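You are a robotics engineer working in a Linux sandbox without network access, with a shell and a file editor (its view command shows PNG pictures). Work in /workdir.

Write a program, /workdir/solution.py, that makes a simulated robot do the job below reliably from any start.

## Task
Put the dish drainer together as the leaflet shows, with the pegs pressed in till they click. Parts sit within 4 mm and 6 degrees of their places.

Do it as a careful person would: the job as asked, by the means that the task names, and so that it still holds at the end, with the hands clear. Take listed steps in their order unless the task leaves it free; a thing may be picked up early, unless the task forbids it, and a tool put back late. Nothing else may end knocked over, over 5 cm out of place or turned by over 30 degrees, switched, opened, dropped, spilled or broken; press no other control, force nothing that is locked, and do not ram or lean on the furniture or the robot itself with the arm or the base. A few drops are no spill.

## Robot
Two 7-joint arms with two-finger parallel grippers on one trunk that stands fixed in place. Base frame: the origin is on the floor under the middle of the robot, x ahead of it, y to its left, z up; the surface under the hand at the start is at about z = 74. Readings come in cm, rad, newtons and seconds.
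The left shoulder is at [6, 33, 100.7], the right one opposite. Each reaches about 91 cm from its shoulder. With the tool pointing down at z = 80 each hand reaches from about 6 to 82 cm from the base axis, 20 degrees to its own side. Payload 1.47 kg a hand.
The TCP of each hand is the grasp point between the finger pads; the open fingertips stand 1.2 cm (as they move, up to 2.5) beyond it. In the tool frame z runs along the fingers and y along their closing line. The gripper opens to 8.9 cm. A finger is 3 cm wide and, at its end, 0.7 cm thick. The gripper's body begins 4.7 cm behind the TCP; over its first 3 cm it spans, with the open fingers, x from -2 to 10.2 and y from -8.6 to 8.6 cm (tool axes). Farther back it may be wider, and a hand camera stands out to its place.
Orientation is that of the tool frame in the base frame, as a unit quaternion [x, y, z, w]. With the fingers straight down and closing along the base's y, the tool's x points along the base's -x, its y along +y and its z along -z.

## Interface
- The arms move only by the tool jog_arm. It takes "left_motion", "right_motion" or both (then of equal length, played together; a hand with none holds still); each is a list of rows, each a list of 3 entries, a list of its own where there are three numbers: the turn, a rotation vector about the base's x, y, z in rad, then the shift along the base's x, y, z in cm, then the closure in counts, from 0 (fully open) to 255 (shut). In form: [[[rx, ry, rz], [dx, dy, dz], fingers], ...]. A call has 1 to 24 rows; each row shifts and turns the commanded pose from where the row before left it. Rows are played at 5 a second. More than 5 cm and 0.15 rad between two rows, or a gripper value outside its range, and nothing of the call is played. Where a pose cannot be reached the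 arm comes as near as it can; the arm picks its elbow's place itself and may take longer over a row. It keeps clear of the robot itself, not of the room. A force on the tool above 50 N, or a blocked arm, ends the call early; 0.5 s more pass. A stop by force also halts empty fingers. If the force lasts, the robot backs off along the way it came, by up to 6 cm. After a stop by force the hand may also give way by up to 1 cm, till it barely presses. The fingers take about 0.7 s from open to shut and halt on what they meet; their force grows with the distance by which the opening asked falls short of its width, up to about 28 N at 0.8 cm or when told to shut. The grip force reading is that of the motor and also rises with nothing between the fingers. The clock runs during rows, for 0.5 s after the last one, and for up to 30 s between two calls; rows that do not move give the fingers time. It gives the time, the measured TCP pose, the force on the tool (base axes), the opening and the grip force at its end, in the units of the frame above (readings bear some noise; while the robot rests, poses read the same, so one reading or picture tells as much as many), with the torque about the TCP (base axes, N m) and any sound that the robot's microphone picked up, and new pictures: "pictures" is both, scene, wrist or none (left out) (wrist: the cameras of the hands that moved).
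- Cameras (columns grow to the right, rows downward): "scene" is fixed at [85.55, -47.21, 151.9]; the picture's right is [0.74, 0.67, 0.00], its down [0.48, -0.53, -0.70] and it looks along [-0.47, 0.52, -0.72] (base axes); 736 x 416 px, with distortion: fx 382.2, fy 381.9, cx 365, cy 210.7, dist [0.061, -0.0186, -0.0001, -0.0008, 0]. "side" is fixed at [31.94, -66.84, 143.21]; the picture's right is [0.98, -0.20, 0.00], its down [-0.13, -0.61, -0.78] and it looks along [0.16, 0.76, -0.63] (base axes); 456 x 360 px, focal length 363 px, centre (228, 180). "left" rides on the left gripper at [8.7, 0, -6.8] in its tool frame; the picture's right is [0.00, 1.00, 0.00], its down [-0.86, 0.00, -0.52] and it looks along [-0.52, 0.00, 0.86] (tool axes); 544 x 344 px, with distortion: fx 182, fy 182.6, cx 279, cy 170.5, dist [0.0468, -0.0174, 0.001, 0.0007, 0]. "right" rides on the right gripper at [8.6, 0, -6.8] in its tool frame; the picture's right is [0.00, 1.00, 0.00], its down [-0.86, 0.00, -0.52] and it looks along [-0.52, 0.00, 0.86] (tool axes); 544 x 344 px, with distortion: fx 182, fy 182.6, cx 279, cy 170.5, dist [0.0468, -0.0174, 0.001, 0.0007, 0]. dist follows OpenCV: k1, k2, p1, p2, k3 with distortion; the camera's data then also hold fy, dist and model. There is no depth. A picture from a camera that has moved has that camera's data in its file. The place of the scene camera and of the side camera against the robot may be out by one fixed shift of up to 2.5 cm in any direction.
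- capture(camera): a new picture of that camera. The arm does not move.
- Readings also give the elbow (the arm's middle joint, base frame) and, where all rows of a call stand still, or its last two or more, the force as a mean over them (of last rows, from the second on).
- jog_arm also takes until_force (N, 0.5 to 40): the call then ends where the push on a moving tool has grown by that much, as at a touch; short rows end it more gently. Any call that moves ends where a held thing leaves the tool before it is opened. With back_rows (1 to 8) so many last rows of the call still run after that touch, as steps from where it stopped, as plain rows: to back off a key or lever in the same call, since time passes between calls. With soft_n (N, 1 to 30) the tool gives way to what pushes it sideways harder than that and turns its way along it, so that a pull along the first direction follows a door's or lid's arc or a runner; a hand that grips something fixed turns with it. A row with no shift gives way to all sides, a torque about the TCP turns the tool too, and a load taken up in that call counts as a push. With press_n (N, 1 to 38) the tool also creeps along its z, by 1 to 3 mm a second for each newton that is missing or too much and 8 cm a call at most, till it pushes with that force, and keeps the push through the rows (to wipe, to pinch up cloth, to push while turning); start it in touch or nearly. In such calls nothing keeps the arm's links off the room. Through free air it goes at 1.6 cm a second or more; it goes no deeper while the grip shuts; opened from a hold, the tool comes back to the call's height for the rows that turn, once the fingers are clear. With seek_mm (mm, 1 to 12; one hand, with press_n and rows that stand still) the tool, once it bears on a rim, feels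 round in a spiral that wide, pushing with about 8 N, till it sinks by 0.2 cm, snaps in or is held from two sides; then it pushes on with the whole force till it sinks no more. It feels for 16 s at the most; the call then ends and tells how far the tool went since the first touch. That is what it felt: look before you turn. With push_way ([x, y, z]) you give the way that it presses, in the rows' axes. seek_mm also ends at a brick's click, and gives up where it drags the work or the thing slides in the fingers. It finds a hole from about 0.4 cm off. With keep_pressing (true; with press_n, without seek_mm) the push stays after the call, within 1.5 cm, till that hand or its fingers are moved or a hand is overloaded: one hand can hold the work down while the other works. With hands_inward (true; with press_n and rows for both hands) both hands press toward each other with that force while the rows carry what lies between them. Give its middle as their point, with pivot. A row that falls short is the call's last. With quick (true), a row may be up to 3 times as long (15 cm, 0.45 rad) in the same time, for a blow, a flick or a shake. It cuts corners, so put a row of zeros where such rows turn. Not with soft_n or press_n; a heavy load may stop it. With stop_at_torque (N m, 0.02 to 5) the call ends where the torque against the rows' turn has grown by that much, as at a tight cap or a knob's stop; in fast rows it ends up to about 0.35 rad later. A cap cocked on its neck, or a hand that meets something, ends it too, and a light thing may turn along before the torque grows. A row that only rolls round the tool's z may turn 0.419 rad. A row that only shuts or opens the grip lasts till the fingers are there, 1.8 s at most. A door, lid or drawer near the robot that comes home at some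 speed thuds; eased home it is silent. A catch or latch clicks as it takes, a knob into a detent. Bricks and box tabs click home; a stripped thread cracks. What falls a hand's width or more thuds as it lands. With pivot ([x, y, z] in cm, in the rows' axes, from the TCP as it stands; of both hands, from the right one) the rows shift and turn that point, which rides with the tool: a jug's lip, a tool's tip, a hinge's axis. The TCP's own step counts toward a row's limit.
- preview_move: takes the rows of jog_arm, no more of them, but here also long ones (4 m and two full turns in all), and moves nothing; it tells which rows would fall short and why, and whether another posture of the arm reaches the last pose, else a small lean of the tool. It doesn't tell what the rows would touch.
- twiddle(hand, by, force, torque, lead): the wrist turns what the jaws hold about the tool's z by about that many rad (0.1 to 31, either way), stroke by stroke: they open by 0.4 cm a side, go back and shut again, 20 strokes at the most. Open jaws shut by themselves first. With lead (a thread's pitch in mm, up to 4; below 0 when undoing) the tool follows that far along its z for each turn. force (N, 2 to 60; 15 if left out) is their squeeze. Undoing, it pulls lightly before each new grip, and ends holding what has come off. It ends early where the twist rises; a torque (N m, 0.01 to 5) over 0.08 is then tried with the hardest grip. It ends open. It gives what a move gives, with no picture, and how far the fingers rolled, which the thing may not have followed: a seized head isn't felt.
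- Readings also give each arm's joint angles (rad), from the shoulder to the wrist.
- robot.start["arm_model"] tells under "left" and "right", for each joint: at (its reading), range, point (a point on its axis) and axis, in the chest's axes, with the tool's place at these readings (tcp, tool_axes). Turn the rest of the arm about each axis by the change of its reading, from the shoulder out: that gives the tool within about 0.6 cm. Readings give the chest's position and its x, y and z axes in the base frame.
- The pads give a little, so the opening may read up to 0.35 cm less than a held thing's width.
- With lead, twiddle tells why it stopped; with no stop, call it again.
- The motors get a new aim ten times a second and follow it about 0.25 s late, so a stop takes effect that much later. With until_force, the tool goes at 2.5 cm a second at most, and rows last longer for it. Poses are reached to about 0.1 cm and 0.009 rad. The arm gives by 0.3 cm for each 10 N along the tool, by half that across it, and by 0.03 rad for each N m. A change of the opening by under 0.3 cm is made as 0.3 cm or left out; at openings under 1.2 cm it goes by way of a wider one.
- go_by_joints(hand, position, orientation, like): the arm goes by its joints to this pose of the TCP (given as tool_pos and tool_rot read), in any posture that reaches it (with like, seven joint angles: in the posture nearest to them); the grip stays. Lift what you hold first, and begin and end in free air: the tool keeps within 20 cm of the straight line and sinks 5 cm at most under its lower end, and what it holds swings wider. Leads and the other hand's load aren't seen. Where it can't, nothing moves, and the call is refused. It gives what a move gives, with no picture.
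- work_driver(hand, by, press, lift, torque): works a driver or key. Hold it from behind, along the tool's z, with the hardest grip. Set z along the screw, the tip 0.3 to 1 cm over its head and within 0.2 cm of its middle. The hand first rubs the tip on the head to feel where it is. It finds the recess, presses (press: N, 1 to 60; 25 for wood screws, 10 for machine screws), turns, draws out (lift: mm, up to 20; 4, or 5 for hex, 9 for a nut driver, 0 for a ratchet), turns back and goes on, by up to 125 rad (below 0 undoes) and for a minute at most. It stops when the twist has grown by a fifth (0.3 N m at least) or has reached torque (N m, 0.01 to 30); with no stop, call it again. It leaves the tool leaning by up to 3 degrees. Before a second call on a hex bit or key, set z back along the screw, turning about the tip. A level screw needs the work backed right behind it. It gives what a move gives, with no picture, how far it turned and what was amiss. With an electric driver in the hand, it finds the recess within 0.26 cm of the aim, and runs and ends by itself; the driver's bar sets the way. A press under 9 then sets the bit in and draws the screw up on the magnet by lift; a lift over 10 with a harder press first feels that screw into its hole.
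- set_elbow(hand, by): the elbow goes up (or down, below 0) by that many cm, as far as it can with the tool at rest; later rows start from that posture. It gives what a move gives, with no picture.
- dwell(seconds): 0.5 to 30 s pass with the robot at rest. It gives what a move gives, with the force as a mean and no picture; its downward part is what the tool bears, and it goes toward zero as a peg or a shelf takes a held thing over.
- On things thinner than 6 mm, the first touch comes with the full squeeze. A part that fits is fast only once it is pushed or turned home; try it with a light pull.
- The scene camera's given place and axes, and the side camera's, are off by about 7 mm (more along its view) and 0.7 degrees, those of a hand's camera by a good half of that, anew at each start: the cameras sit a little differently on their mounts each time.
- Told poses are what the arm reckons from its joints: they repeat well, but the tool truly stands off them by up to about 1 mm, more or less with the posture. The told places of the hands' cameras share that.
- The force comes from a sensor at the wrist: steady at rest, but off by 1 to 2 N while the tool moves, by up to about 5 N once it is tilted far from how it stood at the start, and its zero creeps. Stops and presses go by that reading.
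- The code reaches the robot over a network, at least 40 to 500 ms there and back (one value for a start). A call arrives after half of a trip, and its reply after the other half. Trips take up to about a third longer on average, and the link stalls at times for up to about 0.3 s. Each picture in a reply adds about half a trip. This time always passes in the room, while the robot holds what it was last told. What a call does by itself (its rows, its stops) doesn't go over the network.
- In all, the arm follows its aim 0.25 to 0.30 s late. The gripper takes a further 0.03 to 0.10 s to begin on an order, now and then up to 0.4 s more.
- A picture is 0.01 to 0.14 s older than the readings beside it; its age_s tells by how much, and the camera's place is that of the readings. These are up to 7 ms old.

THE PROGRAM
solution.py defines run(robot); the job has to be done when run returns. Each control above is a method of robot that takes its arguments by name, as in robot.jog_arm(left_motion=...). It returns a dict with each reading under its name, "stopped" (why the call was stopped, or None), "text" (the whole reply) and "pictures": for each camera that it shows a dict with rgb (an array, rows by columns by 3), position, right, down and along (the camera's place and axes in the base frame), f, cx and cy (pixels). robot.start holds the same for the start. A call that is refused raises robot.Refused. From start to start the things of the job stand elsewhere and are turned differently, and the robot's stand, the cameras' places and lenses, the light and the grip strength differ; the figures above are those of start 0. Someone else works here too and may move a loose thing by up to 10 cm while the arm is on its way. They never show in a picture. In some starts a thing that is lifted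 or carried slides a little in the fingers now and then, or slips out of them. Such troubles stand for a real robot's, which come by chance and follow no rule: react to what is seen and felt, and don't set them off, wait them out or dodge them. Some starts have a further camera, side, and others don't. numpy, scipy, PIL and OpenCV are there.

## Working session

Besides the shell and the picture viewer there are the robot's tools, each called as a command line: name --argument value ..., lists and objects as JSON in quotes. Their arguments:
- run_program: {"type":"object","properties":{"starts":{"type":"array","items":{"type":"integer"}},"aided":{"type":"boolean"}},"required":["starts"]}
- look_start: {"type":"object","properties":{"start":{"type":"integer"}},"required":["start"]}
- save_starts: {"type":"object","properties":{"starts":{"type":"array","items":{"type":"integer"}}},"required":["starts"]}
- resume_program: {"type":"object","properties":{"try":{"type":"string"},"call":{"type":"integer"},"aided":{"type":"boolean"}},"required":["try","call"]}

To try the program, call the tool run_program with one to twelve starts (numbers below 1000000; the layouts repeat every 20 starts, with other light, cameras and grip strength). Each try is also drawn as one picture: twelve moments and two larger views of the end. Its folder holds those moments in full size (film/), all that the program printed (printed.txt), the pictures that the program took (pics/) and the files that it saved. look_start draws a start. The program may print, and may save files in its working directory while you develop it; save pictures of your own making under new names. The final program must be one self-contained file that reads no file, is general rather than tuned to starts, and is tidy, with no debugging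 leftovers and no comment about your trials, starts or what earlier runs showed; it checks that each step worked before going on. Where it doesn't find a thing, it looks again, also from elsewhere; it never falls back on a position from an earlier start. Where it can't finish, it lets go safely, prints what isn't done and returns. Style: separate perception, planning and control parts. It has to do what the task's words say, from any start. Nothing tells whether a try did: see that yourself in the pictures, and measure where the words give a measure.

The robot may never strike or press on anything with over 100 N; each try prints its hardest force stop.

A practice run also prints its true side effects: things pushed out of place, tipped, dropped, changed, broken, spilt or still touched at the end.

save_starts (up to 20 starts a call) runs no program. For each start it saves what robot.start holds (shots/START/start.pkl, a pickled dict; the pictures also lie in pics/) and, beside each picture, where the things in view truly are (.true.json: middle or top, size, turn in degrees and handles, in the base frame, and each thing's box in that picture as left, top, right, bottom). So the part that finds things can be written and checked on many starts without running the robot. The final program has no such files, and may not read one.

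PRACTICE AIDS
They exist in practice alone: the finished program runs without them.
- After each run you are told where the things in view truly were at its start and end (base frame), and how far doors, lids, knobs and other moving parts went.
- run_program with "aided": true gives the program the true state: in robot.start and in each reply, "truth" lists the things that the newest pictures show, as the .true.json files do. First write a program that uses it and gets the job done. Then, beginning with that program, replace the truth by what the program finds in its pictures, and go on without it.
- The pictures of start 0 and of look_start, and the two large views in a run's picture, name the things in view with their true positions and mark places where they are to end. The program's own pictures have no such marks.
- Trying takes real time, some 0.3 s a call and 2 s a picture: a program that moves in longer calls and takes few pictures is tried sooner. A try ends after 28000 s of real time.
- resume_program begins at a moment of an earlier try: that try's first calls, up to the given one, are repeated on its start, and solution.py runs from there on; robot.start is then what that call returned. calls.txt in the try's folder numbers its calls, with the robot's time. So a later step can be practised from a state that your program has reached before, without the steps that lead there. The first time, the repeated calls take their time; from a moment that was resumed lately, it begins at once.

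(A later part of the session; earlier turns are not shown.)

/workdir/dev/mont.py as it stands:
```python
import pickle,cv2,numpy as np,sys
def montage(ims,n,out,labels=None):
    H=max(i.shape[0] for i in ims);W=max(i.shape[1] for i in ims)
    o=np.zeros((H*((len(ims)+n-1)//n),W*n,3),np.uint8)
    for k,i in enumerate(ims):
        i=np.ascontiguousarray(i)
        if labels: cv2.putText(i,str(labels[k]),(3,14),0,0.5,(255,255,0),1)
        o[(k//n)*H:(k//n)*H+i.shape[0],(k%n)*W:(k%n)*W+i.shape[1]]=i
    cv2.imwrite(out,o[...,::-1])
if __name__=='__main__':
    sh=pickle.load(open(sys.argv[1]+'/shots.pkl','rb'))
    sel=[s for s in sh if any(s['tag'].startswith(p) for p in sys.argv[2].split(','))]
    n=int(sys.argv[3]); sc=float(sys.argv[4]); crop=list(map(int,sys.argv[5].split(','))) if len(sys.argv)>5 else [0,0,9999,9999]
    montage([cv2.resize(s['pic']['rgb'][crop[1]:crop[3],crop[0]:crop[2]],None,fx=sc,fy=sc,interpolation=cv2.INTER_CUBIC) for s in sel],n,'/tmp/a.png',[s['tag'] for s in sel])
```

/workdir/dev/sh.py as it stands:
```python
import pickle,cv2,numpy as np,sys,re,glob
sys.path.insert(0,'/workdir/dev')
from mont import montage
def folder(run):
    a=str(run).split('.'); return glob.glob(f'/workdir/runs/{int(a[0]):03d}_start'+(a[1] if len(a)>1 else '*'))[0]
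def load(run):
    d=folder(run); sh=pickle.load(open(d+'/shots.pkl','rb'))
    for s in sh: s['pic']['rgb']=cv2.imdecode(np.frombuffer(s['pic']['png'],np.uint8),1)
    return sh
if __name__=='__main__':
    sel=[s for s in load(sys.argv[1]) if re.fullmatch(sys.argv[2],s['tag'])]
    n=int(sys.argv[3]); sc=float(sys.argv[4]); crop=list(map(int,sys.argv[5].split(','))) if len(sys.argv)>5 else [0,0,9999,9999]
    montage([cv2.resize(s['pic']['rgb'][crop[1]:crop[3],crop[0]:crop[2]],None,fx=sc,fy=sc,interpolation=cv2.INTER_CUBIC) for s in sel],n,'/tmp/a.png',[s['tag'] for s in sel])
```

View /tmp/b.png

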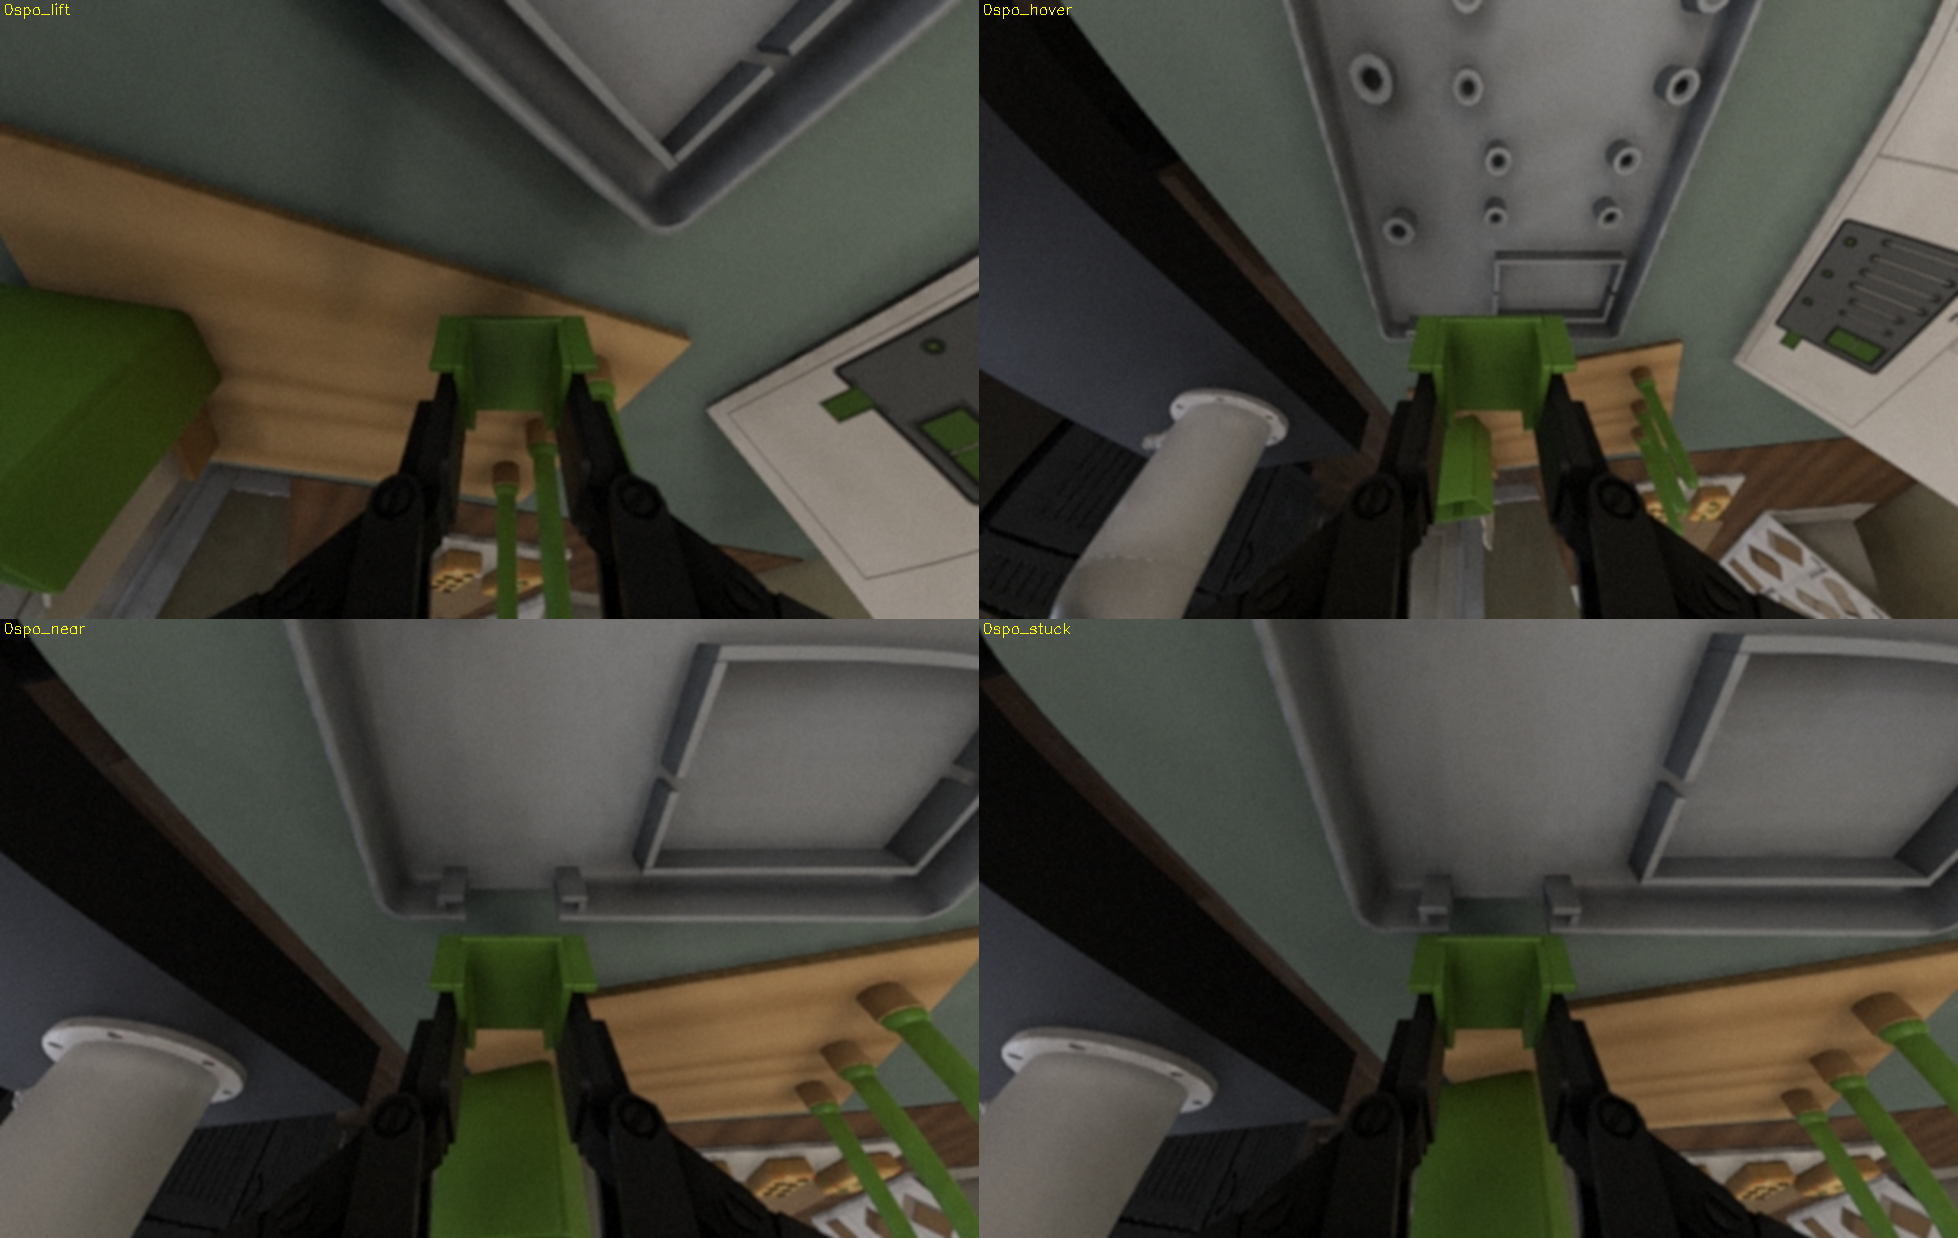

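```bash
cd /workdir; awk '/== 1tal/{f=1} /== [0-9]*cup/{f=0} f' runs/008_start5/printed.txt | cut -c1-250; cat dev/probe.py
```

```text
== 1tal_ left cost 0.0 lean 20 t 208.0 call 122
 part pre 27 29 [-0.03 -0.    0.  ] T d=[ 0.13  0.06 -0.  ] yaw=0.5 tilt=0/0.0
 part at 54 57 [ 0.02 -0.    0.  ] T d=[ 0.11  0.07 -0.01] yaw=0.7 tilt=0/0.1
 grip 0.56 26.8 [-0.1  0.  -0.4]
  STOP 132 stopped in row 5 (left hand): the held thing left the tool; the commanded pose is now the measured one
the tall hoop slipped out of the fingers
TRUTH [('tall hoop', [37.4, 24.3, 79.8], -85.0, 4, [0.6, 11.7, 9.8])] T d=[0.04 0.03] yaw=0.2
== 1tal_ left cost 0.0 lean 20 t 232.4 call 137
 part pre 27 29 [-0.01 -0.    0.  ] T d=[ 0.03  0.1  -0.  ] yaw=0.6 tilt=0/0.0
 part at 54 57 [-0.01  0.01  0.  ] T d=[ 0.03  0.08 -0.  ] yaw=0.6 tilt=0/0.1
 grip 0.56 26.8 [-0.2  0.1 -0.4]
 held lift 0.56 prior T d=[0.01 0.02 0.03] yaw=0.2 tilt=0/0.2 | 28/33 [-0.01 -0.06 -0.01] [-0.1 -0. ] | 31/37 [ 0.21 -0.18  0.05] [-1.3 -1.6]
 base 129 131 [-0.01  0.01 -0.06] 0.04 [0.   0.01 0.01 0.02] T d=[0.04 0.02] yaw=0.2
 held hover 0.56 prior T d=[0.12 4.37 2.76] yaw=2.4 tilt=70/0.2 | 8/28 [-0.03 -0.04 -0.  ] [-0.3  0.2] | 11/43 [-0.94 -1.3   0.43] [-15.3   0.1]
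 base 196 198 [ 0.01  0.   -0.04] -0.02 [0.   0.01 0.01 0.01] T d=[0.03 0.04] yaw=0.2
 held near 0.56 prior T d=[0.14 4.4  2.89] yaw=3.1 tilt=70/0.2 | 13/28 [0.05 0.06 0.  ] [ 0.8 -0.6] | 16/24 [-0.94  1.83  0.51] [23.8  4.5]
 in [0 0] [-0.01 -0.04 -0.47] F [ 0.  -0.1 -0.8] call 156
 out out 17 28 [ 0.06 -0.24 -0.01] T d=[ 0.61  4.07 -2.8 ] yaw=0.2 tilt=75/1.8
== 2tal_ left cost 0.0 lean 20 t 260.1 call 160
 part pre 29 29 [ 0.01 -0.01 -0.  ] T d=[0.04 0.02 0.  ] yaw=0.6 tilt=0/0.1
 part at 51 57 [ 0.02  0.01 -0.01] T d=[0.02 0.01 0.01] yaw=0.7 tilt=0/0.1
 grip 0.56 26.8 [-0.4 -0.2 -0.1]
 held lift 0.56 prior T d=[ 0.03 -0.06 -0.04] yaw=0.5 tilt=0/0.2 | 30/34 [ 0.01 -0.06 -0.02] [-0.  -0.2] | 16/41 [ 0.58 -0.94  0.99] [-7.2  1.9]
 base 124 126 [ 0.02  0.02 -0.06] 0.01 [0.   0.01 0.01 0.02] T d=[0.02 0.06] yaw=0.2
 held hover 0.56 prior T d=[0.04 0.02 0.05] yaw=-0.1 tilt=0/0.3 | 26/32 [0.01 0.01 0.  ] [ 0.1 -0.2] | 32/37 [ 0.24 -0.11  0.07] [-1.  -1.9]
 base 195 198 [-0.   -0.   -0.04] -0.02 [0.   0.01 0.01 0.02] T d=[0.02 0.06] yaw=0.2
 held near 0.56 prior T d=[-0.01  0.02  0.05] yaw=0.4 tilt=1/0.4 | 20/22 [ 0.03  0.01 -0.01] [ 0.5 -0.2] | 20/22 [0.04 0.01 0.02] [ 0.7 -0.4]
 in [0 0] [ 0.07 -0.09  0.  ] F [-0.2 -0.1 -0.1] call 178
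 out out 20 29 [-0.01 -0.    0.  ] T d=[0.02 0.03 0.02] yaw=0.2 tilt=0/0.0
== 3tal_ left cost 0.0 lean 20 t 286.8 call 182
 part pre 25 29 [-0.   -0.01 -0.  ] T d=[0.09 0.07 0.  ] yaw=0.5 tilt=0/0.0
 part at 49 57 [ 0.04  0.01 -0.01] T d=[0.05 0.06 0.01] yaw=0.9 tilt=0/0.0
 grip 0.56 26.5 [-0.4  0.1 -0.5]
 held lift 0.56 prior T d=[ 0.02 -0.03  0.04] yaw=-0.2 tilt=0/0.3 | 29/30 [-0.02 -0.07 -0.01] [-0.3  0. ] | 24/25 [ 0.17 -0.16  0.02] [-1.3 -1.4]
 base 109 112 [-0.03 -0.01 -0.05] 0.01 [0.   0.01 0.01 0.03] T d=[0.03 0.04] yaw=0.2
 held hover 0.56 prior T d=[0.46 3.46 1.64] yaw=5.1 tilt=50/0.4 | 6/27 [ 0.09  0.09 -0.02] [ 1.  -0.3] | 19/34 [-1.24  1.66  0.45] [22.1  8.4]
 base 215 221 [-0.   -0.01 -0.05] 0.04 [0.   0.01 0.01 0.02] T d=[0.04 0.03] yaw=0.1
 held near 0.56 prior T d=[1.29 2.19 1.05] yaw=2.3 tilt=29/0.1 | 11/23 [-0.   -0.01  0.  ] [ 0.1 -0. ] | 14/26 [ 0.16 -0.03 -0.14] [ 0.  -4.7]
 in [0 0] [ 0.08  0.06 -0.23] F [ 0.  -0.3  0.5] call 204
 out out 4 12 [-0.01  0.05  0.  ] T d=[0.05 3.55 0.05] yaw=-0.8 tilt=0/0.4
no tall hoop was found
TRUTH [('tall hoop', [44.7, 10.1, 76.4], -14.0, 90, [0.6, 11.7, 9.8]), ('tall hoop', [42.5, 18.1, 77.1], -91.0, 75, [0.6, 11.7, 9.8]), ('tall hoop', [37.2, 23.8, 79.8], -85.0, 4, [0.6, 11.7, 9.8])] T d=[0.04 0.03] yaw=0.1
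no tall hoop was found
TRUTH [('tall hoop', [44.7, 10.1, 76.4], -14.0, 90, [0.6, 11.7, 9.8]), ('tall hoop', [42.5, 18.1, 77.1], -91.0, 75, [0.6, 11.7, 9.8]), ('tall hoop', [37.2, 23.8, 79.8], -85.0, 4, [0.6, 11.7, 9.8])] T d=[0.04 0.03] yaw=0.1
== 4low_ left cost 0.0 lean 20 t 324.0 call 214
 part pre 20 23 [ 0.01  0.   -0.  ] T d=[0.03 0.01 0.  ] yaw=0.3 tilt=0/0.2
 part at 43 45 [ 0.02 -0.02 -0.01] T d=[0.01 0.03 0.01] yaw=0.3 tilt=0/0.2
 grip 0.56 26.8 [ 0.   0.1 -0.2]
 held lift 0.56 prior T d=[0.06 0.09 0.02] yaw=0.1 tilt=0/0.1 | 14/21 [-0.    0.01  0.  ] [ 0. -0.] | 15/25 [-0.29 -0.29 -0.15] [-6.3  9.1]
 base 113 117 [ 0.02  0.01 -0.05] 0.1 [0.   0.02 0.01 0.03] T d=[ 0.03 -0.05] yaw=0.0
 held hover 0.56 prior T d=[-0.19  1.93  0.77] yaw=-2.7 tilt=43/0.2 | 8/25 [ 0.05  0.03 -0.03] [ 0.8 -0.2] | 10/30 [ 4.33 -0.75  0.21] [-19.9   7.5]
 base 191 196 [ 0.02  0.   -0.03] -0.03 [0.   0.01 0.01 0.02] T d=[ 0.03 -0.03] yaw=0.1
 held near 0.56 prior T d=[-0.27  1.96  0.79] yaw=-3.3 tilt=43/0.3 | 7/25 [-0.01 -0.02  0.  ] [-0.2 -0.1] | 9/25 [-0.13 -0.24 -0.08] [-5.2  1. ]
 in [0 0] [-0.03  0.   -0.26] F [-0.1  0.2 -0.4] call 235
 out out 3 23 [-0.18  0.12  0.02] T d=[-0.23  2.53 -1.75] yaw=-89.7 tilt=90/1.1
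== 5low_ left cost 0.0 lean 20 t 354.8 call 239
 part pre 4 23 [ 0.01 -0.1  -0.  ] T d=[-0.31 -1.84  0.03] yaw=1.2 tilt=0/0.8
the low hoop isn't where it was
TRUTH [('tall hoop', [44.6, 10.1, 76.4], -14.0, 90, [0.6, 11.7, 9.8]), ('tall hoop', [42.9, 16.7, 77.5], -91.0, 69, [0.6, 11.7, 9.8]), ('tall hoop', [37.4, 21.4, 79.8], -84.0, 4, [0.6, 11.7, 9.8]), ('low hoop', [51.9, 30.8, 78.1], -84.0, 0, [0.6, 8.3
== 5low_ left cost 0.0 lean 20 t 363.4 call 246
 part pre 2 23 [-0.   -0.04 -0.  ] T d=[-0.29 -1.9   0.01] yaw=1.3 tilt=0/0.3
the low hoop isn't where it was
TRUTH [('tall hoop', [44.6, 10.1, 76.4], -14.0, 90, [0.6, 11.7, 9.8]), ('tall hoop', [42.9, 16.7, 77.5], -91.0, 69, [0.6, 11.7, 9.8]), ('tall hoop', [37.4, 21.4, 79.8], -84.0, 4, [0.6, 11.7, 9.8]), ('low hoop', [51.9, 30.8, 78.1], -84.0, 0, [0.6, 8.3
np.set_printoptions(precision=2,suppress=True,linewidth=200)
def run(robot):
    import pickle
    robot.start.setdefault('arm_model',None)
    link=Link(robot); a=Arm.__new__(Arm); a.link=link; a.hand=HAND; a.closure=255
    P0=a.pose; X=turn('z',-165.3)[:3,0]; Y=turn('z',-165.3)[:3,1]
    a.slide(UP*LIFT,0.7); top=a.pose
    for name,d in (('X',X),('Y',Y)):
        for o in OFFS:
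            g=shift(*(d*o))@raised(P0,LIFT); e=a.settle(g,tolerance=0.025); a.wait(2); f0=a.reading('contact_force'); at=a.pose[:3,3]-P0[:3,3]
            s=a.slide(-UP*(at[2]-DEEP),0.1,until_force=FORCE); p=a.pose[:3,3]-P0[:3,3]; f=a.reading('contact_force')-f0
            print(name,o,'from',np.array([at@X,at@Y]),'stop' if s else 'free',np.array([p@X,p@Y,p[2]]),'F',np.array([f@X,f@Y,f[2]]),link.readings.get('heard'))
            a.slide(UP*(LIFT-p[2]),0.7)
    print([(t['name'],t['centre'],t['yaw'],t['tilt']) for t in robot.capture(camera=HAND)['truth'] if t['name'] in('drainer base',NAME)])
```

```bash
cd /workdir; for s in 2 3 5 7; do echo start $s; grep -E "^==| in " runs/008_start$s/printed.txt | awk '/^==/{printf "\n%s ", $2; next} {gsub(/ F .*/,""); gsub(/ +/," "); printf "%s;", $0}' | cut -c1-330; echo; done | grep -v "^0spo"; cd dev; python3 sh.py 8.7 '0spo_(at|lost)' 3 1.2
```

```text
start 2

0tal_  in [0 0] [ 0.01 -0.05 0.03];
1tal_  in [0 0] [ 0.02 -0.01 0. ];
2tal_  in [0 0] [ 0. -0.02 0.01];
3tal_  in [0 0] [-0.03 -0.05 -0.01];
4low_  in [0 0] [-0.01 -0.03 0.05];
5low_  in [0 0] [-0.03 -0.05 1.49]; in push [-0. -0.08 -0. ];
6cup_  in [0 0] [0.08 0.05 1.33]; in push [0.08 0.07 1.32]; in [0.14 0. ] [ 0.07 -0.11 1.3 ]; in push [ 0.08 -0.09 1.3 ]; in [0. 0.14] [0.18 0.01 1.34]; in push [0.17 0.03 1.33]; in [-0.14 0. ] [0.11 0.16 1.33]; in push [0.15 0.18 1.33]; in [-0. -0.14] [-0.1 0.07 1.31]; in push [-0.05 0.1 1.28]; in [0.27 0. ] [ 0.02 -0.18 -0.09]
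7div_  in [0 0] [-0.02 0.07 -0.02];
8peg_  in [0 0] [ 0.06 -0. 1.29]; in push [0.06 0.1 0.53]; in 8 [0.06 0.07 0.53]; in 12 [0.04 0.09 0.44]; in 16 [0.05 0.1 0.06];
9peg_  in [0 0] [ 0.05 -0.01 1.07]; in push [0.08 0.02 0.49]; in 8 [0.07 0.02 0.5 ]; in 12 [0.06 0.03 0.39]; in 16 [0.09 0.05 0.02];
10peg_  in [0 0] [-0. 0.05 1.31]; in push [0.06 0.07 0.53]; in 8 [0.05 0.06 0.53]; in 12 [0.04 0.11 0.43]; in 16 [0.08 0.08 0.06];

start 3

1tal_  in [0 0] [ 0.03 -0.09 0.03];
2tal_  in [0 0] [-0.01 -0.07 0.06];
3tal_  in [0 0] [-0.01 -0.04 0.07];
4tal_  in [0 0] [0.02 0.03 1.52]; in push [ 0.06 -0.06 0.06];
5low_  in [0 0] [ 0.09 -0.01 1.65]; in push [ 0.01 -0.02 -0. ];
6low_  in [0 0] [-0.01 -0.01 0.03];
7cup_  in [0 0] [-0.08 -0.07 1.29]; in push [-0.01 -0.02 -0.06];
8div_  in [0 0] [-0.01 -0.04 0.03];
9peg_  in [0 0] [0.01 0.04 1.1 ]; in push [ 0.03 -0.12 0.57]; in 8 [ 0.03 -0.08 0.55]; in 12 [ 0.01 -0.1 0.47]; in 16 [-0.01 -0.1 0.05];
10peg_  in [0 0] [0.02 0.01 1.08]; in push [ 0.09 -0.08 0.5 ]; in 8 [ 0.1 -0.09 0.5 ]; in 12 [ 0.13 -0.11 0.43]; in 16 [ 0.12 -0.09 0.02];
11peg_  in [0 0] [0.04 0.02 1.02]; in push [ 0.12 -0.12 0.49]; in 8 [ 0.08 -0.09 0.49]; in 12 [ 0.07 -0.15 0.4 ]; in 16 [ 0.01 -0.11 0.01];

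start 5

1tal_  STOP 132 stopped in row 5 (left hand): the held thing left the tool; the commanded pose is now the measured one;
1tal_  in [0 0] [-0.01 -0.04 -0.47];
2tal_  in [0 0] [ 0.07 -0.09 0. ];
3tal_  in [0 0] [ 0.08 0.06 -0.23];
4low_  in [0 0] [-0.03 0. -0.26];
5low_ 
5low_ 
5cup_  in [0 0] [ 0.02 -0.07 1.31]; in push [ 0.03 -0.06 1.21]; in [0.14 0. ] [ 0.02 -0.14 -0.07];
6div_  in [0 0] [0.05 0.05 0.03];
7peg_  in [0 0] [0.04 0.03 0.97]; in push [0.06 0.13 0.42]; in 8 [0.05 0.07 0.42]; in 12 [0.07 0.09 0.31]; in 16 [ 0.09 0.12 -0.11];
8peg_  in [0 0] [0.02 0.06 1.03]; in push [-0.06 0.11 0.5 ]; in 8 [-0.05 0.11 0.48]; in 12 [-0.06 0.12 0.41]; in 16 [ 0.02 0.11 -0.03];
9peg_  in [0 0] [0.04 0.06 1. ]; in push [0.06 0.18 0.45]; in 8 [0.05 0.14 0.45]; in 12 [0.07 0.16 0.37]; in 16 [ 0.04 0.15 -0.03];

start 7

1tal_  in [0 0] [-0.01 -0.03 0.56]; in push [ 0. 0.09 -0.02];
2tal_  in [0 0] [ 0.01 0.05 -0.03];
3tal_  in [0 0] [-0.02 -0.04 -0.02];
4tal_  in [0 0] [-0.05 0.05 0.06];
5low_  in [0 0] [-0.1 0.07 -0.03];
6low_  in [0 0] [-0.1 0.04 0.04];
7cup_  in [0 0] [-0.04 0.06 1.41]; in push [-0.01 0.08 1.37]; in [0.14 0. ] [-0. 0.17 1.41]; in push [-0.02 0.19 1.37]; in [0. 0.14] [-0.17 -0.04 1.35]; in push [-0.15 -0.01 -0.03];
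8div_  in [0 0] [-0.06 0.04 0.07];
9peg_  in [0 0] [0.03 0. 1.01]; in push [0.27 0.01 0.5 ]; in 8 [ 0.23 -0.02 0.49]; in 12 [ 0.28 -0.01 0.4 ]; in 16 [ 0.56 -0.01 -0. ];
10peg_  in [0 0] [0.01 0. 1.35]; in push [0.01 0.09 1.29]; in [0.14 0. ] [-0.06 0. 1.28]; in push [-0.08 -0. 0.52]; in 8 [-0.07 -0.01 0.51]; in 12 [-0.04 0.03 0.44]; in 16 [-0.04 0.04 0.01];
11peg_  in [0 0] [-0.01 -0.04 1.27]; in push [-0.03 0.05 0.5 ]; in 8 [-0.04 0.04 0.48]; in 12 [-0.06 0.06 0.39]; in 16 [-0.01 0.08 -0.03];
```

View /tmp/a.png

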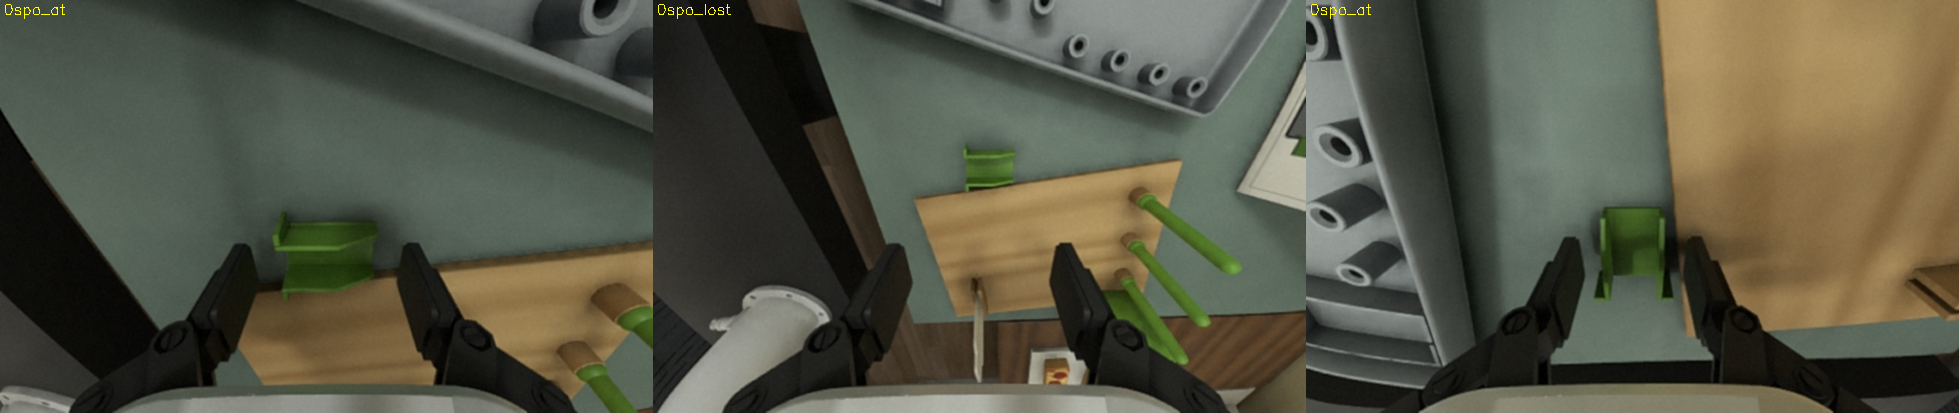

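```bash
cd /workdir/dev; python3 - <<'E'
from sh import *
sh=load('8.5')
sel=[s for s in sh if s['tag']=='1tal_lost'][:1]+[s for s in sh if s['tag']=='1tal_hover'][:1]+[s for s in sh if s['tag']=='3tal_lost'][:1]+[s for s in sh if s['tag']=='4low_hover'][:1]
montage([cv2.resize(s['pic']['rgb'],None,fx=1.6,fy=1.6,interpolation=cv2.INTER_CUBIC) for s in sel],2,'/tmp/a.png',[s['tag'] for s in sel])
E
sed -n 130,136p ../runs/008_start5/calls.txt | cut -c1-200
```

```text
130 222.7 s jog_arm
131 223.9 s jog_arm
132 225.2 s jog_arm
133 226.7 s jog_arm
134 228.3 s jog_arm
135 229.6 s set_elbow
136 232.4 s jog_arm
```

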